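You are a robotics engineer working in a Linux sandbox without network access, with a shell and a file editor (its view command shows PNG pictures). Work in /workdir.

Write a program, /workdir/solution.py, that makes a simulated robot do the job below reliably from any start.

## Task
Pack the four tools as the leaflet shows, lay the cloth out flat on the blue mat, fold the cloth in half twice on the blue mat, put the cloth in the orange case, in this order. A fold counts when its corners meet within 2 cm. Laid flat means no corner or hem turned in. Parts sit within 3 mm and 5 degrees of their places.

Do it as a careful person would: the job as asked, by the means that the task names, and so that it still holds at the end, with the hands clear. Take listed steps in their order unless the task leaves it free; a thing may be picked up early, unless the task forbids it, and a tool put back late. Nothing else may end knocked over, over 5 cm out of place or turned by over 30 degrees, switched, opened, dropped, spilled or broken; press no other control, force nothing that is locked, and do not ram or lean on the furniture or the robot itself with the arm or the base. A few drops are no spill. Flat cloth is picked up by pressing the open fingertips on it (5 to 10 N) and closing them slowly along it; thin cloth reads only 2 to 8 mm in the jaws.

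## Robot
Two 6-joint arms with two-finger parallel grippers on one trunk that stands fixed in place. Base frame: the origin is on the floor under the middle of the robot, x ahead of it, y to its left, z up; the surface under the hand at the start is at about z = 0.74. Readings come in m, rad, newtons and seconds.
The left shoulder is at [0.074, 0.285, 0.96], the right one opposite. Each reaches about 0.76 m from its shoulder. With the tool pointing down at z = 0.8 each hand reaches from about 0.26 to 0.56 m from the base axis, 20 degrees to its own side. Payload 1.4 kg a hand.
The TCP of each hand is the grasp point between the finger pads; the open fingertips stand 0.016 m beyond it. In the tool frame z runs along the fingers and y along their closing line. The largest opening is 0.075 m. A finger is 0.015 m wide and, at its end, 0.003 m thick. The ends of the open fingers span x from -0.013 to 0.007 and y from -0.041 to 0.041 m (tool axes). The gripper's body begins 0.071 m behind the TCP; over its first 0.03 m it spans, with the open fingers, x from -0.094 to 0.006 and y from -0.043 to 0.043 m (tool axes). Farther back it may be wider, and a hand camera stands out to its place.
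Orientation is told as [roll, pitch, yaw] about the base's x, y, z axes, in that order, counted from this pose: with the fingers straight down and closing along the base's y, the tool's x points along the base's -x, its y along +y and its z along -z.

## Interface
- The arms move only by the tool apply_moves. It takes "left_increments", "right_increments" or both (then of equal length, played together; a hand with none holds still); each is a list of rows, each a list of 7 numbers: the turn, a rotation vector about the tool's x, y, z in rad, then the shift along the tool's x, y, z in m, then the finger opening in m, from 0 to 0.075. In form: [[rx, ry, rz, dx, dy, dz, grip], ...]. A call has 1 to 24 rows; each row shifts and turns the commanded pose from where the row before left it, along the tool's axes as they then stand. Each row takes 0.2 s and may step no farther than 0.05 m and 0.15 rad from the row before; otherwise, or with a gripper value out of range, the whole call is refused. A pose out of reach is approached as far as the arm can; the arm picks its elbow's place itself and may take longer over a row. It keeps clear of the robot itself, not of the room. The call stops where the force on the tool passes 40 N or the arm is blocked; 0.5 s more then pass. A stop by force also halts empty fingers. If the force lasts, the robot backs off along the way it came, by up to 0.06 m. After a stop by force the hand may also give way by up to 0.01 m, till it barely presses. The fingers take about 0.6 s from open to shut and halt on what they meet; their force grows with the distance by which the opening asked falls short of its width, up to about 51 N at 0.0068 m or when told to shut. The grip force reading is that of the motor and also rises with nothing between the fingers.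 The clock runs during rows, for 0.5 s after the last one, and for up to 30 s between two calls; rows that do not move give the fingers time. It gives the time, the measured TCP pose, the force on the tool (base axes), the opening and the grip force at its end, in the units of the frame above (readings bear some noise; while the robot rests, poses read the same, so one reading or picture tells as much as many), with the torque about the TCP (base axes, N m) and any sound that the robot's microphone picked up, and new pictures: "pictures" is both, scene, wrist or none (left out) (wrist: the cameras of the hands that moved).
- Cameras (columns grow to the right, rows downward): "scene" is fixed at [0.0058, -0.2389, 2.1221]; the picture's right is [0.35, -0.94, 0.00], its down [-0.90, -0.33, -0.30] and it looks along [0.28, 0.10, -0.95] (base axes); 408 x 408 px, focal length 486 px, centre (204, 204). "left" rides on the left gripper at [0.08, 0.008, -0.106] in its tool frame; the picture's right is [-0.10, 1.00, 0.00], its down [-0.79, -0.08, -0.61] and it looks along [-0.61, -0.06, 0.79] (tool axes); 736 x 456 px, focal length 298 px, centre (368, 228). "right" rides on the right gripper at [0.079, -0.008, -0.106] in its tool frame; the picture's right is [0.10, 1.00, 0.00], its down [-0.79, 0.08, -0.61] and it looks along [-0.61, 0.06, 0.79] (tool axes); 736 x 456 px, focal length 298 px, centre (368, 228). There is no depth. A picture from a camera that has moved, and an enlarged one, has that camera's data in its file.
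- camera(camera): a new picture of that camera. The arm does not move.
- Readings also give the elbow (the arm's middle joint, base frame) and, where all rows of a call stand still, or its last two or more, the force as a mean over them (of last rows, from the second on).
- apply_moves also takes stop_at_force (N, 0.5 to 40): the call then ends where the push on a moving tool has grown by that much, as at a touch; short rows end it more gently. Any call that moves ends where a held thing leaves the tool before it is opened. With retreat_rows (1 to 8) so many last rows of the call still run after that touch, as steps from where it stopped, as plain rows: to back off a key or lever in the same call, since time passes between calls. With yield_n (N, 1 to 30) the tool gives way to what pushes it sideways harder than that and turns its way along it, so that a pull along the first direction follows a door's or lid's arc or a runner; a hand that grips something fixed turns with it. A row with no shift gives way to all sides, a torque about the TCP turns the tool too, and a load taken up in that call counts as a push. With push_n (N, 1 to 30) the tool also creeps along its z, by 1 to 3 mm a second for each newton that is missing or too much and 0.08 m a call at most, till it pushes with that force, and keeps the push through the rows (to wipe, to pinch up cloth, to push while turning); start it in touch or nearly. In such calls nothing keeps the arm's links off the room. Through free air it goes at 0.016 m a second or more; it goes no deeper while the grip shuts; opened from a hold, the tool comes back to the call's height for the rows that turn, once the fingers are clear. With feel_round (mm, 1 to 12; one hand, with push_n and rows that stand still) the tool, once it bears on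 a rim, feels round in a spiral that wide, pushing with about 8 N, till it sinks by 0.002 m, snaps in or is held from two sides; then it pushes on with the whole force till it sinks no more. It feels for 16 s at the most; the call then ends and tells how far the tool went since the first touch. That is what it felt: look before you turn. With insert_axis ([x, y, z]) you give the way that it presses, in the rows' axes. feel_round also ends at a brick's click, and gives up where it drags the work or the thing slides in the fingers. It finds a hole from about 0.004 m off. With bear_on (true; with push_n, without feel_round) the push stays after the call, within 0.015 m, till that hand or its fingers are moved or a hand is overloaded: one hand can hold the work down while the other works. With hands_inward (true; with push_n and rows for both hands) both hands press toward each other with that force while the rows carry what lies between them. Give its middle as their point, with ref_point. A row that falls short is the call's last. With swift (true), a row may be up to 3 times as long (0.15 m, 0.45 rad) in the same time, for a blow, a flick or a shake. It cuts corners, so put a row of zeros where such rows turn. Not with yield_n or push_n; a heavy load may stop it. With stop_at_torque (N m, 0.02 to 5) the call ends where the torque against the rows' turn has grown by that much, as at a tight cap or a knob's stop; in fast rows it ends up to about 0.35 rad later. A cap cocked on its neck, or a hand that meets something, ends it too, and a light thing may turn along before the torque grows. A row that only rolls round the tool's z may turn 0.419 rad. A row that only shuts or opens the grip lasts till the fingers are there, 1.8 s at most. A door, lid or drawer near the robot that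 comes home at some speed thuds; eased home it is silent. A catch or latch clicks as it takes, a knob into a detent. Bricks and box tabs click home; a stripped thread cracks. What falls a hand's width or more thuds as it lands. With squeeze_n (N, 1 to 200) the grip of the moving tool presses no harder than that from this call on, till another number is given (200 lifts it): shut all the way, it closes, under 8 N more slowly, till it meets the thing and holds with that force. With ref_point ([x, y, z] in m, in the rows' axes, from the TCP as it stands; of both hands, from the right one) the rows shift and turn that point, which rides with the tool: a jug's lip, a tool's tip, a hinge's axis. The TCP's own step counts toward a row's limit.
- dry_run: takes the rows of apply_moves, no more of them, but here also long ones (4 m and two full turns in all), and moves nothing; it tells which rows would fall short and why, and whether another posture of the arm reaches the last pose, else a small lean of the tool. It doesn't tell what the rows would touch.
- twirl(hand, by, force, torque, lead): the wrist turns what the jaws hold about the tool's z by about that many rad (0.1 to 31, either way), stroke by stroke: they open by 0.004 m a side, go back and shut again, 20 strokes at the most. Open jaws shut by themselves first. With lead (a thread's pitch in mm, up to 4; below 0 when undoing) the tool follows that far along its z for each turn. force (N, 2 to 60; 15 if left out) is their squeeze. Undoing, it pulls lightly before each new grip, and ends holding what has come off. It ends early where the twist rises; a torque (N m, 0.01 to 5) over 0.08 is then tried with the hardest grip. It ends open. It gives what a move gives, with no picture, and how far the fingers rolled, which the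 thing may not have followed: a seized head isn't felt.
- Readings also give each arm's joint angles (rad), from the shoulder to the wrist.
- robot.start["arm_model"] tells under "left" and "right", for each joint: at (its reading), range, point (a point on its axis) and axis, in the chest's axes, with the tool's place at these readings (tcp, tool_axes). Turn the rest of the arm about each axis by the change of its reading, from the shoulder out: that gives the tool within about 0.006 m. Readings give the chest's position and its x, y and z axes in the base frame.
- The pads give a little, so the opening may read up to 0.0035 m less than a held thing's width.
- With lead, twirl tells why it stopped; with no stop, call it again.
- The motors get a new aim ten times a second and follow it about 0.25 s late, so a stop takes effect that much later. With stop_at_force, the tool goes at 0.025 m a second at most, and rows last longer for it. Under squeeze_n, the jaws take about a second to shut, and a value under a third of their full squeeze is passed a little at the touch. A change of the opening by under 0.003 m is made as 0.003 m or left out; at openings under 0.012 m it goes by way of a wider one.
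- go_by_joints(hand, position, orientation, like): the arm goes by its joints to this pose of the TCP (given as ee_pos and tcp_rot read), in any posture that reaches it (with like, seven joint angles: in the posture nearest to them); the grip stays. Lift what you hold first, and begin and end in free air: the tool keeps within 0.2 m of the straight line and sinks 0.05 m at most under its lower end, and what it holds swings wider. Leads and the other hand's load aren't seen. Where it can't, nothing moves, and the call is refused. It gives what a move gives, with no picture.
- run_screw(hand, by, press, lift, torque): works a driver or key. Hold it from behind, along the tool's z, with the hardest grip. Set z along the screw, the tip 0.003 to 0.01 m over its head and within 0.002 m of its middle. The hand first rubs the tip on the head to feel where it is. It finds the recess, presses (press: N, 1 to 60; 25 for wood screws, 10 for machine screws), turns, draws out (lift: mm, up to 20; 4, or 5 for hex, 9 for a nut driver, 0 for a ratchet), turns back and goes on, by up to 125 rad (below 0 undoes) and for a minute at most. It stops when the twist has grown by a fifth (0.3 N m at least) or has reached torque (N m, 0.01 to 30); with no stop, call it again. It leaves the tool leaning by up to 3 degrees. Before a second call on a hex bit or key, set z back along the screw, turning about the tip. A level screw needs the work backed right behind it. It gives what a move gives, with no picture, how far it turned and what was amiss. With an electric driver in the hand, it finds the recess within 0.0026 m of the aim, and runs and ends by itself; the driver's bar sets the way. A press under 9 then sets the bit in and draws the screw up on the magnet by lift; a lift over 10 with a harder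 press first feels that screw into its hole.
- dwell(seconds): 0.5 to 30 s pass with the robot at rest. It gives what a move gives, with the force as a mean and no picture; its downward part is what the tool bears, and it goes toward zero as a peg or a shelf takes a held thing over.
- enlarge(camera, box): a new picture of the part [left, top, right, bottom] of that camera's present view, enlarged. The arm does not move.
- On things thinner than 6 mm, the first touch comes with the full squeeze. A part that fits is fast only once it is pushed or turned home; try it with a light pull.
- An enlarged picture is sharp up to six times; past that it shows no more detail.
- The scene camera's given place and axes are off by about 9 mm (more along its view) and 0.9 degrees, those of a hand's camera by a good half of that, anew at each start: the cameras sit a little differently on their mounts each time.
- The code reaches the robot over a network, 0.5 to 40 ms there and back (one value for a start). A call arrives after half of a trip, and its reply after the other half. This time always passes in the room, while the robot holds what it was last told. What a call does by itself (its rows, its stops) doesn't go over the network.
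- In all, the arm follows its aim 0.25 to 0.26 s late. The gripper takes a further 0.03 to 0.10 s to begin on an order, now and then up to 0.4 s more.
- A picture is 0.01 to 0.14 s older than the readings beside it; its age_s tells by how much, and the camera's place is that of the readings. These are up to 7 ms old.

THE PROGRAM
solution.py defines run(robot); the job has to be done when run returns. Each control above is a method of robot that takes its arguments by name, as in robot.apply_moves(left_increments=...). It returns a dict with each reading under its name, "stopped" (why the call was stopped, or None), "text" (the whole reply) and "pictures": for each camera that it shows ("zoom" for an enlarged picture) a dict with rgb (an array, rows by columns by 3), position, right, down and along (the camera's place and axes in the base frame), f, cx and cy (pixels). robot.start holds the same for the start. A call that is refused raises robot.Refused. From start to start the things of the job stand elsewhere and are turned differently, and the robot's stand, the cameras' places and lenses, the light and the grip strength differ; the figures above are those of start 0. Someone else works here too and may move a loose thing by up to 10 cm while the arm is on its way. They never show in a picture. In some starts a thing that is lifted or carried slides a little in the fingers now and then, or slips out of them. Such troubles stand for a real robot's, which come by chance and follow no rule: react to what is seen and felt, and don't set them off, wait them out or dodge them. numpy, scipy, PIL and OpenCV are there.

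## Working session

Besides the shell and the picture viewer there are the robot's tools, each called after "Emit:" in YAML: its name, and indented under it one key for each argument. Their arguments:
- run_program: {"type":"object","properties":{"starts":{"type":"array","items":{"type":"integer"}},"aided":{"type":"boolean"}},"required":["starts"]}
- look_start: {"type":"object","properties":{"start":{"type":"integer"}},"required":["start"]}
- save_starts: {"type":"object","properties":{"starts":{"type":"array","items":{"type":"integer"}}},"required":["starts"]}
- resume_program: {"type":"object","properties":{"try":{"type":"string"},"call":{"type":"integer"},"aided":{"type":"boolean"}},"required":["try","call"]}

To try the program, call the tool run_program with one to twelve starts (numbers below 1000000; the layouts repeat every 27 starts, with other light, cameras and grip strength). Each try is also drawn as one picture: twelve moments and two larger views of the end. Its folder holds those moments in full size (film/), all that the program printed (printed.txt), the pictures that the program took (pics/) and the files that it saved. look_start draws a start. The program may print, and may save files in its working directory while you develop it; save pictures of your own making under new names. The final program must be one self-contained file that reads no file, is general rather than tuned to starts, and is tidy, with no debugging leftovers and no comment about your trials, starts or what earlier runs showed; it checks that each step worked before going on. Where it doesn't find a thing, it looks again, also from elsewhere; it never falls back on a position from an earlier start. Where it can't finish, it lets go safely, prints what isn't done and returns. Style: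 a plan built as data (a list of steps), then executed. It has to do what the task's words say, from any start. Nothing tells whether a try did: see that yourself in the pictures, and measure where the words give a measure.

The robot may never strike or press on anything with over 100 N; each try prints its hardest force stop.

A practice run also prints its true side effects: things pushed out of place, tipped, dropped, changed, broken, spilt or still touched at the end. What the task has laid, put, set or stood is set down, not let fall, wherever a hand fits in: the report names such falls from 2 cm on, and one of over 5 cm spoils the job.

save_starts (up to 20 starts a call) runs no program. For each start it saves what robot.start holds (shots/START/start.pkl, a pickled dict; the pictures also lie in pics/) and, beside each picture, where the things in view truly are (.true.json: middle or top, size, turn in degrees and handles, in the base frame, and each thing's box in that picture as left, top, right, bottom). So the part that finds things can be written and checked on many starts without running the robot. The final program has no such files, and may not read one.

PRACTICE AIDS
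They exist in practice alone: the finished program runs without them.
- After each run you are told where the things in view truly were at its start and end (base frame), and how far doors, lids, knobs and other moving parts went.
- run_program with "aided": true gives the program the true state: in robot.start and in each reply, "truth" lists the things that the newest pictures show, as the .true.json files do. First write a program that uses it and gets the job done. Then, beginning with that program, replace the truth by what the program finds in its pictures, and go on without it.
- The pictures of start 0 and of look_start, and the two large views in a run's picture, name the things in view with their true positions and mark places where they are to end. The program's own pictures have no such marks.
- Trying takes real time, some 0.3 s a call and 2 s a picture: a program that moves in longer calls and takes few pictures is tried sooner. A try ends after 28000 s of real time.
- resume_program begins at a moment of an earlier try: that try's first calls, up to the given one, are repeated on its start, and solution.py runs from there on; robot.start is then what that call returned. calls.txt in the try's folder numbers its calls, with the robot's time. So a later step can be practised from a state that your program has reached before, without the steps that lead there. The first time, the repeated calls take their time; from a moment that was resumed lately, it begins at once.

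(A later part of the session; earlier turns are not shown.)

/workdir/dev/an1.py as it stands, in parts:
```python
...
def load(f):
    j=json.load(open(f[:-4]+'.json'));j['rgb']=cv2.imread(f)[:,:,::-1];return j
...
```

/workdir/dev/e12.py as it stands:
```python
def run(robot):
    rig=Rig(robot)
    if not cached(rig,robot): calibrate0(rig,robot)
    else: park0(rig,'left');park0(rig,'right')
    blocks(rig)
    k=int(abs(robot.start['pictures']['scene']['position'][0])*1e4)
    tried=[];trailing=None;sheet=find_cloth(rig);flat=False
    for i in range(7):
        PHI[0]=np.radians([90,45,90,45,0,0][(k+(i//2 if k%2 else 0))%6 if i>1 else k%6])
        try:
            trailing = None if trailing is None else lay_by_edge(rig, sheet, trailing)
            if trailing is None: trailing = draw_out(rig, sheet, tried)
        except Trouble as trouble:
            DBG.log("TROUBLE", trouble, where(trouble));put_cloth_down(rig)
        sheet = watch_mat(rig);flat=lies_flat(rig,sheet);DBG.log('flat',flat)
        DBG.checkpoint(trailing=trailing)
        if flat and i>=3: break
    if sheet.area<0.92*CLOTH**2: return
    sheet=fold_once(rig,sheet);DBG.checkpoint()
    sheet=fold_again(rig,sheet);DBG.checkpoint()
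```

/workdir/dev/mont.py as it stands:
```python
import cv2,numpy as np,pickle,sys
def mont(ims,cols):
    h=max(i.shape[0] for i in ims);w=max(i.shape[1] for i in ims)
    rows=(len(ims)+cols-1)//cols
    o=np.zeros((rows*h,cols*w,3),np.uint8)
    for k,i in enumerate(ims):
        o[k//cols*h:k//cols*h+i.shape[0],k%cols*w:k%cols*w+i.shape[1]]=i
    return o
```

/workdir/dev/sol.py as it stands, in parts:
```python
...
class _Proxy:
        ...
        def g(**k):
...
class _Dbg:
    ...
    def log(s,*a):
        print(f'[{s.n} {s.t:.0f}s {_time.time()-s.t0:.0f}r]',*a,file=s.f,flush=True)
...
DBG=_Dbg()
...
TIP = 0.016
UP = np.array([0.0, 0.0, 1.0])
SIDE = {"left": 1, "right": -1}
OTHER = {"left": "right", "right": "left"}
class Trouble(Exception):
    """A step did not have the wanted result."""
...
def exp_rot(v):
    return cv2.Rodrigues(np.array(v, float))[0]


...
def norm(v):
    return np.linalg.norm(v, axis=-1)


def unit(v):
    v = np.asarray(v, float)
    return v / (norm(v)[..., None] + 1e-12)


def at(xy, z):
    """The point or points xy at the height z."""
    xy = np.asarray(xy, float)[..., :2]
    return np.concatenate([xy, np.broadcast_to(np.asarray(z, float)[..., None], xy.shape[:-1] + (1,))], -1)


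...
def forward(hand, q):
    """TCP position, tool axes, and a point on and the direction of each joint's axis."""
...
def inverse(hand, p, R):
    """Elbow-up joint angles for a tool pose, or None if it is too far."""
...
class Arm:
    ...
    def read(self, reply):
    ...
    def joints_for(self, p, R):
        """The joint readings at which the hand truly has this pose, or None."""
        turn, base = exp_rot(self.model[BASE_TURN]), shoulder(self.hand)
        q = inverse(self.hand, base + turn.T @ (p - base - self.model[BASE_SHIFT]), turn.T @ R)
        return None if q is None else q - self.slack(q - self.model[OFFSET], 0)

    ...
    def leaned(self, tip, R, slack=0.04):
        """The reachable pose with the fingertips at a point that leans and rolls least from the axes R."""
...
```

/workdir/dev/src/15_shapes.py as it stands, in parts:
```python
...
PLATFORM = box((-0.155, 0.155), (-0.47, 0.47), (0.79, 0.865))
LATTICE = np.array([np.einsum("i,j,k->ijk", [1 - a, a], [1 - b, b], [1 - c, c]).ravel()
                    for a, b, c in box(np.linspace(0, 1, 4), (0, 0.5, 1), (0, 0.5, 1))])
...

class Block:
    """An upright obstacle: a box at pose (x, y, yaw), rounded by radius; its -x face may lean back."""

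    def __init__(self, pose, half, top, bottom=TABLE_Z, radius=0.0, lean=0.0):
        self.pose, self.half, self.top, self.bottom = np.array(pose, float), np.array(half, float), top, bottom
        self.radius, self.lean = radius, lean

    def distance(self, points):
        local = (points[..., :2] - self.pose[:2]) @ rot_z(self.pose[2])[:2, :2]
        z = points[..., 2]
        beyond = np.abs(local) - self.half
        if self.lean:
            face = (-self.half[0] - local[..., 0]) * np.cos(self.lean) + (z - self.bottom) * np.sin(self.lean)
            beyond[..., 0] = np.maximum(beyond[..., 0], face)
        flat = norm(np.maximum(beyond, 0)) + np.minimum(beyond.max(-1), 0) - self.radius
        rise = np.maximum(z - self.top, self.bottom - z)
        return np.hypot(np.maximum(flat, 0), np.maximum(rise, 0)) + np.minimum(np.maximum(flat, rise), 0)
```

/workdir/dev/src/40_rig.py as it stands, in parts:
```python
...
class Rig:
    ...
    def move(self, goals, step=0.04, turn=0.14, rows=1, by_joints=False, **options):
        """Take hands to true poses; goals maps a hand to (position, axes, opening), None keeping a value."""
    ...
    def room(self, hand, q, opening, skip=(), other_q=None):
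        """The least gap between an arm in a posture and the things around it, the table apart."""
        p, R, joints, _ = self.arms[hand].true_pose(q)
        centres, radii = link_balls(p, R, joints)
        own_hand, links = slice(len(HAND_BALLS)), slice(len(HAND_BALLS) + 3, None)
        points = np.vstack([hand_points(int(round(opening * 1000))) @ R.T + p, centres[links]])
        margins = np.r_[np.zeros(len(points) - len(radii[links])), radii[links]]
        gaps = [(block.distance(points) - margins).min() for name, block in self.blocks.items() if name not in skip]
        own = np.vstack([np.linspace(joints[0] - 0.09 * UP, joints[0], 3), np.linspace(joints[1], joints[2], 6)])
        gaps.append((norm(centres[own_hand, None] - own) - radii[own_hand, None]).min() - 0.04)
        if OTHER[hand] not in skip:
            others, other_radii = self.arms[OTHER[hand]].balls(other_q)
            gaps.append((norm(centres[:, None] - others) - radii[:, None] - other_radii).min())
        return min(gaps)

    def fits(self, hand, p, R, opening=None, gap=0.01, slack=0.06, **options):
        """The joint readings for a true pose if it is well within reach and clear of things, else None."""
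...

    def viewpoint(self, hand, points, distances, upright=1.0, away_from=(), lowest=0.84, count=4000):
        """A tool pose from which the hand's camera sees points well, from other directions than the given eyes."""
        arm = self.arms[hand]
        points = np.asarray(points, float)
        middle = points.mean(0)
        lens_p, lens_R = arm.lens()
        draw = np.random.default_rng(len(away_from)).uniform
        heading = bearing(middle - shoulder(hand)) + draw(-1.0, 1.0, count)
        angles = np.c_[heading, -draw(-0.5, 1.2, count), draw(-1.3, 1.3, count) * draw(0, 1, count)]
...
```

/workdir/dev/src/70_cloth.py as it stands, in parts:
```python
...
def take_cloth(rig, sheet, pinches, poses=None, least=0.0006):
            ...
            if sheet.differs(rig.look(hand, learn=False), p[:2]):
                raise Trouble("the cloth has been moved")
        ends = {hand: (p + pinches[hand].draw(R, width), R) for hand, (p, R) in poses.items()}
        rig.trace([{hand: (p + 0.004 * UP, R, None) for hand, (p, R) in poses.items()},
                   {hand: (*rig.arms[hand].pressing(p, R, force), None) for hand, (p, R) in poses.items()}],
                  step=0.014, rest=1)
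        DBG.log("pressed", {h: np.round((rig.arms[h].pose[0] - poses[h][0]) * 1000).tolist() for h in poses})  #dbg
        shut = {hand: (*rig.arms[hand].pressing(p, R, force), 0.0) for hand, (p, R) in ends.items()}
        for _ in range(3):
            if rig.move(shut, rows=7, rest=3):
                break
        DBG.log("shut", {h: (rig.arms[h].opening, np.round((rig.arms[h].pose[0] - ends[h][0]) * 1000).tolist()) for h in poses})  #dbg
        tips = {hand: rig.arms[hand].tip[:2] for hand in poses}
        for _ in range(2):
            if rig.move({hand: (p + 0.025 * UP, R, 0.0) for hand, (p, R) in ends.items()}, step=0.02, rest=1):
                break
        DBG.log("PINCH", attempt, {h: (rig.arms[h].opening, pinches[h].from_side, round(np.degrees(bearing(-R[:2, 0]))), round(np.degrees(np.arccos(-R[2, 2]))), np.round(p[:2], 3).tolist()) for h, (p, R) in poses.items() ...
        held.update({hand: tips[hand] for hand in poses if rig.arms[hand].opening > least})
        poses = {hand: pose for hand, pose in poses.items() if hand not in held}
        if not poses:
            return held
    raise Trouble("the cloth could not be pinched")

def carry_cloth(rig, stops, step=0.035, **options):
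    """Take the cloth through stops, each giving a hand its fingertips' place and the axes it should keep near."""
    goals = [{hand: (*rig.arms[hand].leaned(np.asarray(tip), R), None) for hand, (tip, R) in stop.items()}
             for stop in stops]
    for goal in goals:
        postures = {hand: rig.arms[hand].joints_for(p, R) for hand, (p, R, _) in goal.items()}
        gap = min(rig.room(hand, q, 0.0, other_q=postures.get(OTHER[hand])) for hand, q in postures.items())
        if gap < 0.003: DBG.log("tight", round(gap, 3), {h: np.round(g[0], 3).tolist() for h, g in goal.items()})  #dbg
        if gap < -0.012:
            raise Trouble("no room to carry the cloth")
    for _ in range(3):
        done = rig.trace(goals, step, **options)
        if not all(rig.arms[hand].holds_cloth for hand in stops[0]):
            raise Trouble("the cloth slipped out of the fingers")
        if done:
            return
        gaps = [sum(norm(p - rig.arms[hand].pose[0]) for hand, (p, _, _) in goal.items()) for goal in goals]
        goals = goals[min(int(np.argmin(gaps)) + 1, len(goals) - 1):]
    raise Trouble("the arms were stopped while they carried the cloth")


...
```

```bash
cd /workdir/dev; cat > q1.py <<'E'
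from tools import *
D=pickle.load(open('../runs/020_start21/dry.pkl','rb'))
def pts(h,p,R):
    q=inverse(h,p,R);p,R,J,_=forward(h,q);return p,R,J
def segd(a,b,c,d):
    A=np.linspace(a,b,15);B=np.linspace(c,d,15);return norm(A[:,None]-B).min()
def feats(P,Rs,i,j):
    (p,R,J),(p2,R2,J2)=pts('left',P['left'][i],Rs['left']),pts('right',P['right'][j],Rs['right'])
    S1=[(J[2],J[3]),(J[3],J[4]),(J[4],p+R@[-0.044,0,-0.07])];S2=[(J2[2],J2[3]),(J2[3],J2[4]),(J2[4],p2+R2@[-0.044,0,-0.07])]
    return np.array([segd(*a,*b) for a in S1 for b in S2])
n=0
for P,Rs,t in D[:60]:
    m=re.search(r'\(row (\d+)',t);i=int(m.group(1))-1 if m else 23
    print(t[:5],i,feats(P,Rs,i,i),np.round(P['left'][i],2),np.round(P['right'][i],2))
E
python q1.py
```

```text
every 23 [0.055 0.055 0.085 0.055 0.041 0.034 0.091 0.041 0.02 ] [0.44 0.01 0.78] [ 0.38 -0.03  0.78]
left  10 [0.137 0.137 0.156 0.137 0.137 0.137 0.156 0.137 0.137] [0.39 0.1  0.78] [ 0.41 -0.11  0.78]
every 23 [0.096 0.094 0.107 0.095 0.069 0.068 0.112 0.067 0.05 ] [0.36 0.07 0.78] [0.39 0.01 0.78]
every 23 [0.107 0.105 0.118 0.107 0.09  0.088 0.127 0.09  0.066] [0.36 0.11 0.78] [0.35 0.05 0.78]
every 23 [0.061 0.061 0.095 0.061 0.061 0.061 0.097 0.061 0.061] [0.32 0.04 0.78] [ 0.32 -0.03  0.78]
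left  12 [0.127 0.127 0.148 0.129 0.128 0.128 0.148 0.128 0.123] [0.47 0.16 0.78] [ 0.44 -0.03  0.78]
left  19 [0.163 0.16  0.166 0.162 0.144 0.143 0.17  0.126 0.094] [0.39 0.03 0.78] [ 0.34 -0.07  0.78]
every 23 [0.021 0.041 0.078 0.021 0.027 0.027 0.08  0.027 0.027] [0.4  0.06 0.78] [ 0.41 -0.01  0.78]
every 23 [0.205 0.197 0.197 0.189 0.156 0.141 0.189 0.141 0.074] [0.36 0.03 0.9 ] [ 0.38 -0.03  0.9 ]
left  21 [0.145 0.145 0.164 0.141 0.128 0.129 0.146 0.128 0.12 ] [0.45 0.02 0.78] [ 0.45 -0.07  0.78]
every 23 [0.073 0.089 0.114 0.073 0.087 0.086 0.116 0.081 0.057] [ 0.38 -0.01  0.78] [ 0.34 -0.06  0.78]
left  17 [0.133 0.133 0.152 0.133 0.133 0.133 0.152 0.133 0.133] [0.42 0.03 0.78] [ 0.42 -0.11  0.78]
every 23 [0.062 0.061 0.088 0.062 0.049 0.049 0.095 0.049 0.049] [0.41 0.08 0.78] [0.38 0.02 0.78]
every 23 [0.108 0.109 0.127 0.107 0.094 0.094 0.123 0.093 0.077] [0.35 0.09 0.78] [0.36 0.02 0.78]
every 23 [0.106 0.102 0.112 0.105 0.081 0.08  0.12  0.078 0.053] [0.43 0.11 0.78] [0.41 0.05 0.78]
every 23 [0.171 0.171 0.184 0.17  0.162 0.162 0.18  0.16  0.147] [0.41 0.1  0.78] [0.41 0.04 0.78]
left  16 [0.147 0.147 0.166 0.145 0.136 0.136 0.153 0.131 0.115] [0.42 0.11 0.78] [ 0.4  -0.03  0.78]
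every 23 [0.027 0.027 0.074 0.082 0.057 0.055 0.116 0.058 0.055] [0.33 0.11 0.78] [0.33 0.05 0.78]
every 23 [0.144 0.151 0.164 0.143 0.132 0.132 0.153 0.129 0.107] [0.42 0.07 0.78] [0.43 0.01 0.78]
every 23 [0.182 0.166 0.166 0.182 0.15  0.137 0.195 0.145 0.091] [0.34 0.1  0.9 ] [0.36 0.04 0.9 ]
every 23 [0.168 0.165 0.17  0.168 0.15  0.136 0.18  0.148 0.096] [0.4  0.04 0.78] [ 0.37 -0.02  0.78]
left  19 [0.122 0.122 0.143 0.122 0.122 0.122 0.143 0.122 0.122] [0.37 0.02 0.78] [ 0.31 -0.08  0.78]
every 23 [0.015 0.045 0.091 0.022 0.045 0.049 0.084 0.048 0.049] [0.32 0.03 0.78] [ 0.35 -0.03  0.78]
every 23 [0.094 0.094 0.116 0.094 0.091 0.09  0.121 0.091 0.083] [0.39 0.07 0.78] [0.37 0.01 0.78]
every 23 [0.175 0.174 0.184 0.173 0.157 0.156 0.179 0.15  0.12 ] [0.32 0.08 0.78] [0.36 0.03 0.78]
left  8 [0.114 0.114 0.15  0.113 0.113 0.124 0.128 0.12  0.123] [0.38 0.18 0.78] [ 0.32 -0.06  0.78]
every 23 [0.13  0.126 0.133 0.125 0.094 0.09  0.131 0.094 0.072] [ 0.44 -0.02  1.  ] [ 0.43 -0.08  1.  ]
every 23 [0.055 0.055 0.108 0.08  0.078 0.077 0.107 0.078 0.059] [0.36 0.1  0.78] [0.34 0.04 0.78]
every 23 [0.006 0.012 0.08  0.006 0.01  0.013 0.069 0.011 0.012] [0.35 0.1  0.78] [0.36 0.03 0.78]
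left  21 [0.133 0.134 0.155 0.133 0.131 0.131 0.149 0.131 0.131] [0.36 0.04 0.78] [ 0.4  -0.05  0.78]
left  15 [0.137 0.137 0.154 0.136 0.132 0.131 0.152 0.132 0.119] [0.34 0.08 1.  ] [ 0.31 -0.07  1.  ]
every 23 [0.067 0.07  0.102 0.067 0.07  0.07  0.102 0.07  0.07 ] [ 0.34 -0.    0.78] [ 0.36 -0.06  0.78]
right 16 [0.12  0.12  0.143 0.12  0.119 0.12  0.139 0.119 0.12 ] [0.35 0.14 0.9 ] [ 0.34 -0.01  0.9 ]
every 23 [0.126 0.126 0.153 0.125 0.124 0.124 0.138 0.124 0.119] [0.33 0.08 0.78] [0.31 0.02 0.78]
left  18 [0.159 0.158 0.169 0.154 0.133 0.133 0.157 0.125 0.093] [0.38 0.15 0.78] [0.38 0.02 0.78]
every 23 [0.096 0.096 0.123 0.094 0.086 0.086 0.111 0.082 0.057] [0.46 0.06 0.78] [0.44 0.   0.78]
every 23 [0.1   0.098 0.111 0.1   0.094 0.094 0.133 0.094 0.081] [0.4  0.09 0.78] [0.43 0.03 0.78]
every 23 [0.171 0.172 0.182 0.158 0.138 0.138 0.158 0.122 0.099] [0.36 0.08 0.78] [0.37 0.02 0.78]
every 23 [0.043 0.043 0.08  0.043 0.043 0.043 0.091 0.043 0.043] [0.41 0.1  0.78] [0.42 0.04 0.78]
left  20 [0.124 0.123 0.136 0.124 0.118 0.117 0.147 0.118 0.108] [0.44 0.07 0.9 ] [ 0.42 -0.03  0.9 ]
left  17 [0.128 0.139 0.152 0.128 0.122 0.122 0.145 0.118 0.091] [0.37 0.09 0.78] [ 0.41 -0.04  0.78]
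every 23 [0.198 0.197 0.203 0.192 0.171 0.166 0.192 0.149 0.103] [0.37 0.04 0.78] [ 0.36 -0.03  0.78]
every 23 [0.066 0.066 0.099 0.066 0.066 0.066 0.099 0.066 0.066] [0.42 0.08 0.78] [0.44 0.03 0.78]
every 23 [0.113 0.113 0.149 0.111 0.111 0.116 0.122 0.113 0.099] [0.42 0.07 0.78] [0.41 0.   0.78]
right 22 [0.097 0.097 0.134 0.114 0.106 0.104 0.129 0.105 0.076] [0.38 0.06 0.78] [ 0.37 -0.01  0.78]
right 23 [0.133 0.129 0.136 0.133 0.121 0.116 0.155 0.122 0.105] [ 0.4  -0.01  0.78] [ 0.4  -0.08  0.78]
every 23 [0.023 0.027 0.086 0.046 0.043 0.043 0.086 0.043 0.027] [0.32 0.12 0.78] [0.36 0.07 0.78]
every 23 [0.199 0.189 0.185 0.198 0.17  0.139 0.206 0.17  0.111] [0.41 0.12 0.9 ] [0.41 0.05 0.9 ]
every 23 [0.089 0.088 0.107 0.087 0.065 0.065 0.104 0.064 0.064] [0.39 0.08 0.78] [0.42 0.03 0.78]
every 23 [0.168 0.168 0.175 0.161 0.135 0.135 0.162 0.131 0.118] [0.43 0.02 0.78] [ 0.43 -0.05  0.78]
every 23 [0.178 0.159 0.159 0.177 0.138 0.117 0.185 0.138 0.086] [0.38 0.07 0.78] [0.41 0.01 0.78]
left  21 [0.133 0.132 0.144 0.133 0.129 0.127 0.157 0.125 0.089] [0.33 0.09 0.9 ] [0.33 0.   0.9 ]
every 23 [0.087 0.086 0.108 0.086 0.072 0.072 0.108 0.072 0.063] [0.41 0.08 0.9 ] [0.37 0.02 0.9 ]
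right 21 [0.159 0.159 0.17  0.145 0.123 0.123 0.146 0.107 0.076] [0.33 0.02 0.78] [ 0.37 -0.06  0.78]
every 23 [0.063 0.063 0.097 0.063 0.063 0.063 0.097 0.063 0.063] [0.37 0.02 0.78] [ 0.36 -0.04  0.78]
left  0 [0.352 0.372 0.38  0.345 0.35  0.35  0.342 0.318 0.318] [0.24 0.12 0.78] [ 0.44 -0.15  0.78]
every 23 [0.088 0.088 0.114 0.088 0.088 0.091 0.118 0.091 0.091] [0.42 0.06 0.78] [ 0.42 -0.01  0.78]
every 23 [0.106 0.106 0.141 0.104 0.104 0.108 0.118 0.106 0.087] [0.37 0.05 0.78] [ 0.36 -0.02  0.78]
every 23 [0.135 0.134 0.144 0.135 0.124 0.113 0.155 0.124 0.088] [0.35 0.02 0.78] [ 0.36 -0.05  0.78]
left  16 [0.165 0.159 0.161 0.164 0.139 0.117 0.175 0.139 0.097] [0.37 0.11 0.78] [ 0.36 -0.03  0.78]
```

```bash
cd /workdir/dev; python - <<'E'
s=open('src/40_rig.py').read()
s=s.replace('''            gaps.append((norm(centres[:, None] - others) - radii[:, None] - other_radii).min())
''','''            gaps.append((norm(centres[:, None] - others) - radii[:, None] - other_radii).min())
            other_q = self.arms[OTHER[hand]].q if other_q is None else other_q
            gaps.append(norm(forearm(hand, q)[:, None] - forearm(OTHER[hand], other_q)).min() - FOREARMS_APART)
''')
s=s.replace('''    def viewpoint(self''','''    def poses_apart(self, stop):
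        """Poses for {hand: (fingertips, axes)}; two hands lean away from each other as far as they need to."""
        line = unit(at(stop["left"][0] - stop["right"][0], 0.0)) if len(stop) == 2 else np.zeros(3)
        found = []
        for lean in np.arange(0, 0.6, 0.07)[:None if len(stop) == 2 else 1]:
            poses = {hand: self.arms[hand].leaned(np.asarray(tip), exp_rot(SIDE[hand] * lean * np.cross(UP, line)) @ R)
                     for hand, (tip, R) in stop.items()}
            postures = {hand: self.arms[hand].joints_for(*pose) for hand, pose in poses.items()}
            gap = min(self.room(hand, q, 0.0, other_q=postures.get(OTHER[hand])) for hand, q in postures.items())
            found.append((min(gap, 0.018) - 0.01 * lean, gap, poses))
            if gap > 0.018:
                break
        return max(found, key=lambda choice: choice[0])[1:]

    def viewpoint(self''')
open('src/40_rig.py','w').write(s)
s=open('src/15_shapes.py').read()
s=s.replace('''class Block:''','''def forearm(hand, q):
    """Points along the forearm and wrist as the robot reckons them; it keeps those of its two arms apart."""
    joints = forward(hand, q)[2]
    return np.vstack([np.linspace(joints[2], joints[3], 8), joints[4]])


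class Block:''')
s=s.replace("LATTICE = ","FOREARMS_APART = 0.13\nLATTICE = ",1)
open('src/15_shapes.py','w').write(s)
s=open('src/70_cloth.py').read()
a=s.index('    goals = [{hand: (*rig.arms[hand].leaned(np.asarray(tip)');b=s.index('    for _ in range(3):\n        done')
s=s[:a]+'''    goals = []
    for stop in stops:
        gap, poses = rig.poses_apart(stop)
        if gap < 0.006: DBG.log("tight", round(gap, 3), {h: np.round(g[0], 3).tolist() for h, g in poses.items()})  #dbg
        if gap < -0.012:
            raise Trouble("no room to carry the cloth")
        goals.append({hand: (*pose, None) for hand, pose in poses.items()})
'''+s[b:]
s=s.replace("rig.move({hand: (p + 0.025 * UP, R, 0.0) for hand, (p, R) in ends.items()}, step=0.02, rest=1)","rig.move({hand: (*rig.arms[hand].leaned(p + TIP * R[:, 2] + 0.025 * UP, R, 0.02), 0.0)\n                         for hand, (p, R) in ends.items()}, step=0.02, rest=1)")
open('src/70_cloth.py','w').write(s)
E
python build.py x0.py e12.py && for n in 0 5 18 9 19; do python mock.py $n && grep "TROUB\|Trace\|hem\|PINCH\|tight\|edge" /tmp/mock/dbg.txt | head -14| cut -c1-200; done
```

```text
0 sim 288 cpu 6
[39 50s 1r] PINCH 0 {'left': (0.002, False, 58, 0, [0.421, 0.396])}
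[51 78s 2r] PINCH 0 {'right': (0.002, False, -64, 0, [0.401, 0.036])}
[59 93s 2r] edge [[0.281, -0.144], [0.472, 0.051]] [np.False_, True]
[65 102s 2r] PINCH 0 {'left': (0.002, True, -89, 0, [0.431, 0.05]), 'right': (0.002, True, 1, 9, [0.287, -0.096])}
[65 102s 2r] hem 45 1.0 0.194
[76 118s 2r] edge [[0.269, 0.173], [0.267, -0.124]] [True, np.True_]
[82 126s 3r] PINCH 0 {'left': (0.002, True, -90, 0, [0.296, 0.158]), 'right': (0.002, True, 90, 0, [0.295, -0.11])}
[82 126s 3r] hem 0 -1.0 0.29
[93 143s 3r] edge [[0.549, -0.122], [0.548, 0.174]] [np.True_, True]
[99 152s 3r] PINCH 0 {'right': (0.002, True, 90, 0, [0.521, -0.107]), 'left': (0.002, True, -90, 0, [0.52, 0.159])}
[99 152s 3r] hem 0 1.0 0.293
[110 169s 3r] edge [[0.266, 0.172], [0.266, -0.123]] [np.True_, True]
[116 177s 3r] PINCH 0 {'right': (0.002, True, 90, 0, [0.294, -0.109]), 'left': (0.002, True, -90, 0, [0.294, 0.157])}
[116 177s 3r] hem 0 -1.0 0.29
5 sim 283 cpu 7
[39 49s 1r] PINCH 0 {'left': (0.002, False, 61, 0, [0.298, 0.494])}
[51 74s 2r] PINCH 0 {'right': (0.002, False, -64, 0, [0.39, 0.097])}
[59 89s 2r] edge [[0.281, -0.045], [0.472, 0.149]] [np.False_, True]
[65 98s 2r] PINCH 0 {'left': (0.002, True, -90, 0, [0.431, 0.148]), 'right': (0.002, True, -34, 5, [0.3, 0.002])}
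[65 98s 2r] hem 45 1.0 0.18
[76 114s 3r] edge [[0.25, 0.221], [0.25, -0.074]] [np.True_, True]
[82 121s 3r] PINCH 0 {'right': (0.002, True, 0, 14, [0.268, -0.046]), 'left': (0.002, True, 0, 5, [0.265, 0.193])}
[82 121s 3r] hem 90 -1.0 0.224
[95 138s 4r] edge [[0.529, -0.076], [0.53, 0.221]] [True, np.True_]
[101 146s 4r] PINCH 0 {'left': (0.002, True, 0, 0, [0.515, 0.193]), 'right': (0.002, True, 0, 9, [0.512, -0.047])}
[101 146s 4r] hem 90 1.0 0.226
[112 163s 4r] edge [[0.247, 0.222], [0.248, -0.073]] [np.True_, True]
[118 170s 4r] PINCH 0 {'right': (0.002, True, -45, 0, [0.277, -0.044]), 'left': (0.002, True, 45, 0, [0.276, 0.192])}
[118 170s 4r] hem 45 -1.0 0.235
18 sim 317 cpu 8
[41 56s 1r] PINCH 0 {'left': (0.002, False, -64, 14, [0.572, 0.42])}
[53 85s 2r] PINCH 0 {'right': (0.002, False, -76, 9, [0.391, 0.047])}
[61 100s 2r] edge [[0.473, 0.1], [0.28, 0.294]] [True, np.False_]
[68 111s 3r] PINCH 0 {'right': (0.002, True, 90, 18, [0.432, 0.095]), 'left': (0.002, True, 0, 0, [0.289, 0.246])}
[68 111s 3r] hem 45 1.0 0.193
[81 133s 3r] edge [[0.285, 0.196], [0.284, -0.097]] [True, np.True_]
[87 142s 3r] PINCH 0 {'left': (0.002, True, 0, 0, [0.299, 0.167]), 'right': (0.002, True, 0, 0, [0.298, -0.069])}
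[87 142s 3r] hem 90 -1.0 0.224
[98 158s 4r] edge [[0.563, -0.101], [0.563, 0.197]] [np.True_, True]
[104 167s 4r] PINCH 0 {'right': (0.002, True, 0, 14, [0.545, -0.073]), 'left': (0.002, True, 0, 9, [0.546, 0.169])}
[104 167s 4r] hem 90 1.0 0.227
[117 188s 5r] edge [[0.284, 0.198], [0.283, -0.099]] [np.True_, True]
[123 198s 5r] PINCH 0 {'left': (0.002, True, 45, 0, [0.313, 0.169]), 'right': (0.002, True, -45, 0, [0.313, -0.069])}
[123 198s 5r] hem 45 -1.0 0.234
9 sim 231 cpu 12
[13 20s 1r] PINCH 0 {'left': (0.002, False, 68, 0, [0.37, 0.503])}
[25 48s 1r] PINCH 0 {'right': (0.002, False, -55, 23, [0.339, 0.101])}
[33 63s 2r] edge [[0.293, 0.005], [0.48, 0.155]] [np.False_, True]
[39 70s 2r] PINCH 0 {'left': (0.002, True, -51, 0, [0.445, 0.153]), 'right': (0.002, True, -51, 14, [0.316, 0.037])}
[39 70s 2r] hem 90 1.0 0.152
[50 87s 3r] edge [[0.24, -0.037], [0.52, -0.048]] [True, np.True_]
[56 95s 3r] PINCH 0 {'right': (0.002, True, 88, 5, [0.493, -0.034]), 'left': (0.002, True, 62, 9, [0.269, -0.015])}
[56 95s 3r] hem 90 -1.0 0.224
[69 114s 5r] edge [[0.232, -0.039], [0.506, -0.05]] [np.True_, True]
[76 125s 5r] PINCH 0 {'right': (0.002, True, 88, 0, [0.478, -0.035]), 'left': (0.002, True, 62, 9, [0.261, -0.02])}
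[76 125s 5r] hem 90 -1.0 0.218
[89 144s 7r] edge [[0.231, -0.04], [0.508, -0.05]] [np.True_, True]
[96 154s 7r] PINCH 0 {'right': (0.002, True, 88, 0, [0.48, -0.035]), 'left': (0.002, True, 62, 9, [0.26, -0.018])}
[96 154s 7r] hem 90 -1.0 0.221
19 sim 298 cpu 6
[39 53s 1r] PINCH 0 {'left': (0.002, False, 85, 0, [0.37, 0.353])}
[51 81s 2r] PINCH 0 {'right': (0.002, False, -64, 0, [0.39, 0.036])}
[59 95s 2r] edge [[0.281, -0.243], [0.473, -0.049]] [np.False_, True]
[66 108s 3r] PINCH 0 {'left': (0.002, True, -135, 0, [0.443, -0.04]), 'right': (0.002, True, 45, 9, [0.3, -0.186])}
[66 108s 3r] hem 0 1.0 0.222
[77 125s 3r] edge [[0.246, 0.096], [0.249, -0.199]] [np.True_, True]
[83 133s 3r] PINCH 0 {'right': (0.002, True, 90, 0, [0.277, -0.184]), 'left': (0.002, True, -90, 0, [0.274, 0.082])}
[83 133s 3r] hem 0 -1.0 0.29
[94 150s 3r] edge [[0.534, -0.2], [0.532, 0.094]] [True, np.True_]
[100 158s 4r] PINCH 0 {'right': (0.002, True, 90, 0, [0.506, -0.186]), 'left': (0.002, True, -90, 0, [0.504, 0.079])}
[100 158s 4r] hem 0 1.0 0.293
[111 176s 4r] edge [[0.247, 0.096], [0.248, -0.2]] [True, np.True_]
[117 184s 4r] PINCH 0 {'right': (0.002, True, 90, 0, [0.276, -0.185]), 'left': (0.002, True, -90, 0, [0.275, 0.082])}
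[117 184s 4r] hem 0 -1.0 0.29
```

Emit:
run_program:
  starts: [0,1,4,5,7,8,11,12,14,18,19,25]
  aided: true

```text
start 0: the program ran to its end; ended at 272 s after 159 calls; force stops 0; side effects: none; picture: runs/021_start0/film.png
truly, at the start (base frame, m): screen spray middle [0.665, -0.349, 0.793], turned -167.0 degrees; module puller middle [0.572, -0.466, 0.772], turned -30.0 degrees; dusting brush middle [0.666, -0.402, 0.785], turned -168.0 degrees; pocket torch middle [0.651, -0.279, 0.782], turned -7.0 degrees; cloth middle [0.4, 0.343, 0.761], its own corners [[0.296, 0.388, 0.741], [0.339, 0.332, 0.741], [0.467, 0.281, 0.741], [0.442, 0.427, 0.741]], 21% lying open; blue mat top [0.41, 0.01, 0.742], turned -90.0 degrees; orange case top [0.338, -0.325, 0.744], turned -90.0 degrees; service case middle [0.375, -0.325, 0.758], turned -90.0 degrees; brush holder middle [0.57, -0.295, 0.749], turned -90.0 degrees
truly, at the end (base frame, m): screen spray middle [0.665, -0.349, 0.793], turned -167.0 degrees; module puller middle [0.572, -0.466, 0.772], turned -30.0 degrees; dusting brush middle [0.666, -0.402, 0.785], turned -168.0 degrees; pocket torch middle [0.651, -0.279, 0.782], turned -7.0 degrees; cloth middle [0.338, 0.015, 0.752], its own corners [[0.258, 0.21, 0.765], [0.257, -0.053, 0.756], [0.35, -0.169, 0.752], [0.431, 0.033, 0.742]], 42% lying open; blue mat top [0.41, 0.01, 0.742], turned -90.0 degrees; orange case top [0.338, -0.325, 0.744], turned -90.0 degrees; service case middle [0.375, -0.325, 0.758], turned -90.0 degrees; brush holder middle [0.57, -0.295, 0.749], turned -90.0 degrees

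start 1: the program ran to its end; ended at 344 s after 201 calls; force stops 0; side effects: none; picture: runs/021_start1/film.png
truly, at the start (base frame, m): screen spray middle [0.656, -0.237, 0.793], turned 81.0 degrees; module puller middle [0.583, -0.346, 0.772], turned -49.0 degrees; dusting brush middle [0.631, -0.41, 0.785], turned -160.0 degrees; pocket torch middle [0.659, -0.366, 0.782], turned -173.0 degrees; cloth middle [0.431, 0.388, 0.759], its own corners [[0.314, 0.406, 0.746], [0.386, 0.361, 0.741], [0.518, 0.342, 0.742], [0.492, 0.508, 0.741]], 24% lying open; blue mat top [0.41, 0.06, 0.742], turned -90.0 degrees; orange case top [0.338, -0.275, 0.744], turned -90.0 degrees; service case middle [0.375, -0.275, 0.758], turned -90.0 degrees; brush holder middle [0.57, -0.245, 0.749], turned -90.0 degrees
truly, at the end (base frame, m): screen spray middle [0.656, -0.237, 0.793], turned 81.0 degrees; module puller middle [0.583, -0.346, 0.772], turned -49.0 degrees; dusting brush middle [0.631, -0.41, 0.785], turned -160.0 degrees; pocket torch middle [0.659, -0.366, 0.782], turned -173.0 degrees; cloth middle [0.39, 0.167, 0.75], its own corners [[0.302, 0.134, 0.75], [0.454, -0.024, 0.743], [0.356, 0.154, 0.743], [0.359, 0.381, 0.755]], 60% lying open; blue mat top [0.41, 0.06, 0.742], turned -90.0 degrees; orange case top [0.338, -0.275, 0.744], turned -90.0 degrees; service case middle [0.375, -0.275, 0.758], turned -90.0 degrees; brush holder middle [0.57, -0.245, 0.749], turned -90.0 degrees

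start 4: the program ran to its end; ended at 372 s after 192 calls; force stops 0; side effects: none; picture: runs/021_start4/film.png
truly, at the start (base frame, m): screen spray middle [0.429, -0.578, 0.793], turned 92.0 degrees; module puller middle [0.602, -0.431, 0.772], turned 47.0 degrees; dusting brush middle [0.636, -0.226, 0.785], turned 140.0 degrees; pocket torch middle [0.656, -0.344, 0.782], turned -3.0 degrees; cloth middle [0.375, 0.283, 0.759], its own corners [[0.328, 0.377, 0.741], [0.322, 0.293, 0.743], [0.36, 0.163, 0.743], [0.421, 0.363, 0.741]], 21% lying open; blue mat top [0.41, -0.04, 0.742], turned -90.0 degrees; orange case top [0.338, -0.375, 0.744], turned -90.0 degrees; service case middle [0.375, -0.375, 0.758], turned -90.0 degrees
truly, at the end (base frame, m): screen spray middle [0.429, -0.578, 0.793], turned 92.0 degrees; module puller middle [0.602, -0.431, 0.772], turned 47.0 degrees; dusting brush middle [0.636, -0.226, 0.785], turned 140.0 degrees; pocket torch middle [0.656, -0.344, 0.782], turned -3.0 degrees; cloth middle [0.377, 0.257, 0.761], its own corners [[0.41, 0.177, 0.754], [0.354, 0.155, 0.787], [0.368, 0.362, 0.741], [0.393, 0.251, 0.741]], 21% lying open; blue mat top [0.41, -0.04, 0.742], turned -90.0 degrees; orange case top [0.338, -0.375, 0.744], turned -90.0 degrees; service case middle [0.375, -0.375, 0.758], turned -90.0 degrees; brush holder middle [0.57, -0.345, 0.749], turned -90.0 degrees

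start 5: the program ran to its end; ended at 350 s after 208 calls; force stops 0; side effects: none; picture: runs/021_start5/film.png
truly, at the start (base frame, m): screen spray middle [0.62, -0.267, 0.793], turned 22.0 degrees; module puller middle [0.521, -0.381, 0.772], turned 48.0 degrees; dusting brush middle [0.577, -0.115, 0.785], turned -111.0 degrees; pocket torch middle [0.522, -0.126, 0.782], turned -96.0 degrees; cloth middle [0.312, 0.448, 0.758], its own corners [[0.194, 0.48, 0.745], [0.262, 0.43, 0.74], [0.358, 0.338, 0.741], [0.316, 0.527, 0.741]], 23% lying open; blue mat top [0.36, 0.11, 0.742], turned -90.0 degrees; orange case top [0.288, -0.225, 0.744], turned -90.0 degrees; service case middle [0.325, -0.225, 0.758], turned -90.0 degrees; brush holder middle [0.52, -0.195, 0.749], turned -90.0 degrees; case leaflet middle [0.714, 0.059, 0.873], turned -90.0 degrees
truly, at the end (base frame, m): module puller middle [0.521, -0.381, 0.772], turned 48.0 degrees; dusting brush middle [0.577, -0.115, 0.785], turned -111.0 degrees; pocket torch middle [0.522, -0.126, 0.782], turned -96.0 degrees; cloth middle [0.439, 0.077, 0.75], its own corners [[0.495, 0.064, 0.759], [0.53, -0.076, 0.743], [0.477, 0.2, 0.743], [0.283, 0.174, 0.747]], 47% lying open; blue mat top [0.36, 0.11, 0.742], turned -90.0 degrees; orange case top [0.288, -0.225, 0.744], turned -90.0 degrees; case leaflet middle [0.714, 0.059, 0.873], turned -90.0 degrees; brush holder middle [0.52, -0.195, 0.749], turned -90.0 degrees; service case middle [0.325, -0.225, 0.758], turned -90.0 degrees
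EXC Trouble('no clear way for the left arm') [70, 1512, 1243, 922, 894]

start 7: the program ran to its end; ended at 266 s after 153 calls; force stops 0; side effects: none; picture: runs/021_start7/film.png
truly, at the start (base frame, m): screen spray middle [0.716, -0.198, 0.793], turned 81.0 degrees; module puller middle [0.56, -0.437, 0.772], turned 79.0 degrees; dusting brush middle [0.512, -0.341, 0.785], turned -44.0 degrees; pocket torch middle [0.534, -0.176, 0.782], turned -89.0 degrees; cloth middle [0.387, 0.404, 0.763], its own corners [[0.276, 0.447, 0.747], [0.326, 0.384, 0.74], [0.433, 0.296, 0.741], [0.418, 0.493, 0.74]], 22% lying open; blue mat top [0.36, 0.06, 0.742], turned -90.0 degrees; orange case top [0.288, -0.275, 0.744], turned -90.0 degrees; service case middle [0.325, -0.275, 0.758], turned -90.0 degrees; brush holder middle [0.52, -0.245, 0.749], turned -90.0 degrees; case leaflet middle [0.688, 0.121, 0.873], turned -83.0 degrees
truly, at the end (base frame, m): module puller middle [0.56, -0.437, 0.772], turned 79.0 degrees; pocket torch middle [0.534, -0.176, 0.782], turned -89.0 degrees; cloth middle [0.396, 0.045, 0.746], its own corners [[0.296, 0.164, 0.758], [0.523, 0.197, 0.743], [0.54, -0.067, 0.743], [0.317, -0.079, 0.745]], 85% lying open; blue mat top [0.36, 0.06, 0.742], turned -90.0 degrees; orange case top [0.288, -0.275, 0.744], turned -90.0 degrees; brush holder middle [0.52, -0.245, 0.749], turned -90.0 degrees; service case middle [0.325, -0.275, 0.758], turned -90.0 degrees; case leaflet middle [0.688, 0.121, 0.873], turned -83.0 degrees
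EXC Trouble('no clear way for the right arm') [70, 1512, 1243, 922, 894]

start 8: the program ran to its end; ended at 407 s after 217 calls; force stops 0; side effects: none; picture: runs/021_start8/film.png
truly, at the start (base frame, m): screen spray middle [0.554, -0.504, 0.793], turned -178.0 degrees; module puller middle [0.617, -0.406, 0.772], turned 82.0 degrees; dusting brush middle [0.582, -0.352, 0.785], turned -153.0 degrees; pocket torch middle [0.563, -0.265, 0.782], turned -52.0 degrees; cloth middle [0.342, 0.314, 0.762], its own corners [[0.241, 0.368, 0.752], [0.279, 0.296, 0.741], [0.409, 0.237, 0.746], [0.42, 0.411, 0.742]], 23% lying open; blue mat top [0.36, -0.04, 0.742], turned -90.0 degrees; orange case top [0.288, -0.375, 0.744], turned -90.0 degrees; service case middle [0.325, -0.375, 0.758], turned -90.0 degrees; brush holder middle [0.52, -0.345, 0.749], turned -90.0 degrees
truly, at the end (base frame, m): screen spray middle [0.554, -0.504, 0.793], turned -178.0 degrees; module puller middle [0.617, -0.406, 0.772], turned 82.0 degrees; dusting brush middle [0.582, -0.352, 0.785], turned -153.0 degrees; pocket torch middle [0.563, -0.265, 0.782], turned -52.0 degrees; cloth middle [0.346, 0.008, 0.75], its own corners [[0.302, -0.075, 0.756], [0.424, -0.108, 0.743], [0.514, 0.125, 0.749], [0.3, 0.114, 0.757]], 64% lying open; blue mat top [0.36, -0.04, 0.742], turned -90.0 degrees; orange case top [0.288, -0.375, 0.744], turned -90.0 degrees; service case middle [0.325, -0.375, 0.758], turned -90.0 degrees; brush holder middle [0.52, -0.345, 0.749], turned -90.0 degrees; case leaflet middle [0.715, -0.091, 0.873], turned -92.0 degrees

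start 11: the program ran to its end; ended at 330 s after 192 calls; force stops 0; side effects: none; picture: runs/021_start11/film.png
truly, at the start (base frame, m): screen spray middle [0.571, -0.297, 0.793], turned -78.0 degrees; module puller middle [0.688, -0.241, 0.772], turned -71.0 degrees; dusting brush middle [0.489, -0.422, 0.785], turned 62.0 degrees; pocket torch middle [0.608, -0.353, 0.782], turned -149.0 degrees; cloth middle [0.45, 0.437, 0.76], its own corners [[0.341, 0.499, 0.745], [0.382, 0.421, 0.741], [0.483, 0.364, 0.741], [0.459, 0.512, 0.741]], 25% lying open; blue mat top [0.41, 0.11, 0.742], turned -90.0 degrees; orange case top [0.338, -0.225, 0.744], turned -90.0 degrees; service case middle [0.375, -0.225, 0.758], turned -90.0 degrees; brush holder middle [0.57, -0.195, 0.749], turned -90.0 degrees
truly, at the end (base frame, m): screen spray middle [0.571, -0.297, 0.793], turned -78.0 degrees; module puller middle [0.688, -0.241, 0.772], turned -71.0 degrees; dusting brush middle [0.489, -0.422, 0.785], turned 62.0 degrees; pocket torch middle [0.608, -0.353, 0.782], turned -149.0 degrees; cloth middle [0.408, 0.076, 0.748], its own corners [[0.284, -0.075, 0.743], [0.548, -0.054, 0.753], [0.54, 0.167, 0.747], [0.263, 0.201, 0.743]], 79% lying open; blue mat top [0.41, 0.11, 0.742], turned -90.0 degrees; orange case top [0.338, -0.225, 0.744], turned -90.0 degrees; service case middle [0.375, -0.225, 0.758], turned -90.0 degrees; brush holder middle [0.57, -0.195, 0.749], turned -90.0 degrees

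start 12: the program ran to its end; ended at 252 s after 124 calls; force stops 0; side effects: none; picture: runs/021_start12/film.png
truly, at the start (base frame, m): screen spray middle [0.61, -0.463, 0.793], turned -37.0 degrees; module puller middle [0.695, -0.345, 0.772], turned 145.0 degrees; dusting brush middle [0.587, -0.3, 0.785], turned -177.0 degrees; pocket torch middle [0.545, -0.362, 0.782], turned 134.0 degrees; cloth middle [0.421, 0.413, 0.76], its own corners [[0.311, 0.414, 0.741], [0.374, 0.382, 0.741], [0.491, 0.346, 0.742], [0.475, 0.528, 0.743]], 23% lying open; blue mat top [0.36, 0.06, 0.742], turned -90.0 degrees; orange case top [0.288, -0.275, 0.744], turned -90.0 degrees; service case middle [0.325, -0.275, 0.758], turned -90.0 degrees; brush holder middle [0.52, -0.245, 0.749], turned -90.0 degrees; case leaflet middle [0.702, 0.046, 0.873], turned -83.0 degrees
truly, at the end (base frame, m): screen spray middle [0.61, -0.463, 0.793], turned -37.0 degrees; module puller middle [0.695, -0.345, 0.772], turned 145.0 degrees; dusting brush middle [0.587, -0.3, 0.785], turned -177.0 degrees; pocket torch middle [0.545, -0.362, 0.782], turned 134.0 degrees; cloth middle [0.359, 0.108, 0.752], its own corners [[0.506, 0.006, 0.745], [0.348, -0.034, 0.753], [0.289, 0.152, 0.742], [0.384, 0.107, 0.742]], 38% lying open; blue mat top [0.36, 0.06, 0.742], turned -90.0 degrees; orange case top [0.288, -0.275, 0.744], turned -90.0 degrees; case leaflet middle [0.702, 0.046, 0.873], turned -83.0 degrees; service case middle [0.325, -0.275, 0.758], turned -90.0 degrees; brush holder middle [0.52, -0.245, 0.749], turned -90.0 degrees
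EXC Trouble('no clear way for the right arm') [70, 1512, 1243, 922, 894]

start 14: the program ran to its end; ended at 368 s after 197 calls; force stops 0; side effects: none; picture: runs/021_start14/film.png
truly, at the start (base frame, m): screen spray middle [0.587, -0.232, 0.793], turned 82.0 degrees; module puller middle [0.61, -0.447, 0.772], turned 7.0 degrees; dusting brush middle [0.395, -0.527, 0.785], turned 177.0 degrees; pocket torch middle [0.523, -0.391, 0.782], turned 93.0 degrees; cloth middle [0.394, 0.335, 0.762], its own corners [[0.285, 0.354, 0.751], [0.349, 0.307, 0.741], [0.45, 0.243, 0.742], [0.394, 0.404, 0.741]], 20% lying open; blue mat top [0.36, 0.01, 0.742], turned -90.0 degrees; orange case top [0.288, -0.325, 0.744], turned -90.0 degrees; service case middle [0.325, -0.325, 0.758], turned -90.0 degrees; brush holder middle [0.52, -0.295, 0.749], turned -90.0 degrees
truly, at the end (base frame, m): screen spray middle [0.587, -0.232, 0.793], turned 82.0 degrees; module puller middle [0.61, -0.447, 0.772], turned 7.0 degrees; dusting brush middle [0.395, -0.527, 0.785], turned 177.0 degrees; pocket torch middle [0.523, -0.391, 0.782], turned 93.0 degrees; cloth middle [0.353, 0.018, 0.755], its own corners [[0.341, -0.181, 0.743], [0.408, -0.024, 0.756], [0.295, 0.225, 0.741], [0.462, -0.017, 0.743]], 30% lying open; blue mat top [0.36, 0.01, 0.742], turned -90.0 degrees; orange case top [0.288, -0.325, 0.744], turned -90.0 degrees; service case middle [0.325, -0.325, 0.758], turned -90.0 degrees; brush holder middle [0.52, -0.295, 0.749], turned -90.0 degrees

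start 18: the program ran to its end; ended at 394 s after 232 calls; force stops 0; side effects: none; picture: runs/021_start18/film.png
truly, at the start (base frame, m): screen spray middle [0.688, -0.243, 0.793], turned 141.0 degrees; module puller middle [0.719, -0.446, 0.772], turned 101.0 degrees; dusting brush middle [0.484, -0.441, 0.785], turned -129.0 degrees; pocket torch middle [0.754, -0.255, 0.782], turned 16.0 degrees; cloth middle [0.519, 0.438, 0.756], its own corners [[0.39, 0.469, 0.741], [0.453, 0.433, 0.741], [0.59, 0.386, 0.741], [0.639, 0.541, 0.741]], 34% lying open; blue mat top [0.46, 0.06, 0.742], turned -90.0 degrees; orange case top [0.388, -0.275, 0.744], turned -90.0 degrees; service case middle [0.425, -0.275, 0.758], turned -90.0 degrees; brush holder middle [0.62, -0.245, 0.749], turned -90.0 degrees
truly, at the end (base frame, m): screen spray middle [0.688, -0.243, 0.793], turned 141.0 degrees; module puller middle [0.719, -0.446, 0.772], turned 101.0 degrees; dusting brush middle [0.484, -0.441, 0.785], turned -129.0 degrees; pocket torch middle [0.754, -0.255, 0.782], turned 16.0 degrees; cloth middle [0.416, 0.064, 0.757], its own corners [[0.362, 0.089, 0.743], [0.348, 0.109, 0.743], [0.387, 0.181, 0.743], [0.437, 0.049, 0.745]], 25% lying open; blue mat top [0.46, 0.06, 0.742], turned -90.0 degrees; orange case top [0.388, -0.275, 0.744], turned -90.0 degrees; service case middle [0.425, -0.275, 0.758], turned -90.0 degrees; brush holder middle [0.62, -0.245, 0.749], turned -90.0 degrees

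start 19: the program ran to its end; ended at 410 s after 228 calls; force stops 0; side effects: none; picture: runs/021_start19/film.png
truly, at the start (base frame, m): screen spray middle [0.516, -0.313, 0.793], turned 119.0 degrees; module puller middle [0.67, -0.451, 0.772], turned 154.0 degrees; dusting brush middle [0.628, -0.616, 0.785], turned -130.0 degrees; pocket torch middle [0.621, -0.359, 0.782], turned -44.0 degrees; cloth middle [0.374, 0.294, 0.762], its own corners [[0.271, 0.285, 0.75], [0.329, 0.274, 0.741], [0.466, 0.254, 0.741], [0.373, 0.389, 0.741]], 21% lying open; blue mat top [0.36, -0.09, 0.742], turned -90.0 degrees; orange case top [0.288, -0.425, 0.744], turned -90.0 degrees; service case middle [0.325, -0.425, 0.758], turned -90.0 degrees; brush holder middle [0.52, -0.395, 0.749], turned -90.0 degrees
truly, at the end (base frame, m): screen spray middle [0.516, -0.313, 0.793], turned 119.0 degrees; module puller middle [0.67, -0.451, 0.772], turned 154.0 degrees; dusting brush middle [0.628, -0.616, 0.785], turned -130.0 degrees; pocket torch middle [0.621, -0.359, 0.782], turned -44.0 degrees; cloth middle [0.24, -0.164, 0.758], its own corners [[0.327, -0.137, 0.758], [0.293, -0.194, 0.761], [0.259, -0.16, 0.743], [0.153, -0.226, 0.741]], 21% lying open; blue mat top [0.36, -0.09, 0.742], turned -90.0 degrees; orange case top [0.288, -0.425, 0.744], turned -90.0 degrees; service case middle [0.325, -0.425, 0.758], turned -90.0 degrees; brush holder middle [0.52, -0.395, 0.749], turned -90.0 degrees; case leaflet middle [0.707, -0.083, 0.873], turned -90.0 degrees

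start 25: the program ran to its end; ended at 367 s after 208 calls; force stops 1, the hardest at 40 N; side effects: scrap tray was pushed out of place; picture: runs/021_start25/film.png
truly, at the start (base frame, m): screen spray middle [0.729, -0.4, 0.793], turned 149.0 degrees; module puller middle [0.536, -0.54, 0.772], turned 120.0 degrees; dusting brush middle [0.585, -0.384, 0.785], turned -17.0 degrees; pocket torch middle [0.596, -0.29, 0.782], turned 98.0 degrees; cloth middle [0.357, 0.32, 0.757], its own corners [[0.227, 0.315, 0.745], [0.3, 0.292, 0.74], [0.446, 0.263, 0.743], [0.423, 0.455, 0.741]], 33% lying open; blue mat top [0.36, -0.04, 0.742], turned -90.0 degrees; orange case top [0.288, -0.375, 0.744], turned -90.0 degrees; service case middle [0.325, -0.375, 0.758], turned -90.0 degrees; brush holder middle [0.52, -0.345, 0.749], turned -90.0 degrees; case leaflet middle [0.689, -0.037, 0.873], turned -91.0 degrees
truly, at the end (base frame, m): screen spray middle [0.729, -0.4, 0.793], turned 149.0 degrees; module puller middle [0.536, -0.54, 0.772], turned 120.0 degrees; dusting brush middle [0.585, -0.384, 0.785], turned -17.0 degrees; pocket torch middle [0.596, -0.29, 0.782], turned 98.0 degrees; cloth middle [0.381, -0.029, 0.748], its own corners [[0.418, -0.186, 0.757], [0.386, -0.096, 0.754], [0.298, 0.17, 0.753], [0.521, 0.025, 0.743]], 61% lying open; blue mat top [0.36, -0.04, 0.742], turned -90.0 degrees; orange case top [0.288, -0.375, 0.744], turned -90.0 degrees; scrap tray middle [0.412, 0.28, 0.755], turned 173.0 degrees; service case middle [0.325, -0.375, 0.758], turned -90.0 degrees; brush holder middle [0.52, -0.345, 0.749], turned -90.0 degrees; case leaflet middle [0.689, -0.037, 0.873], turned -91.0 degrees
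```

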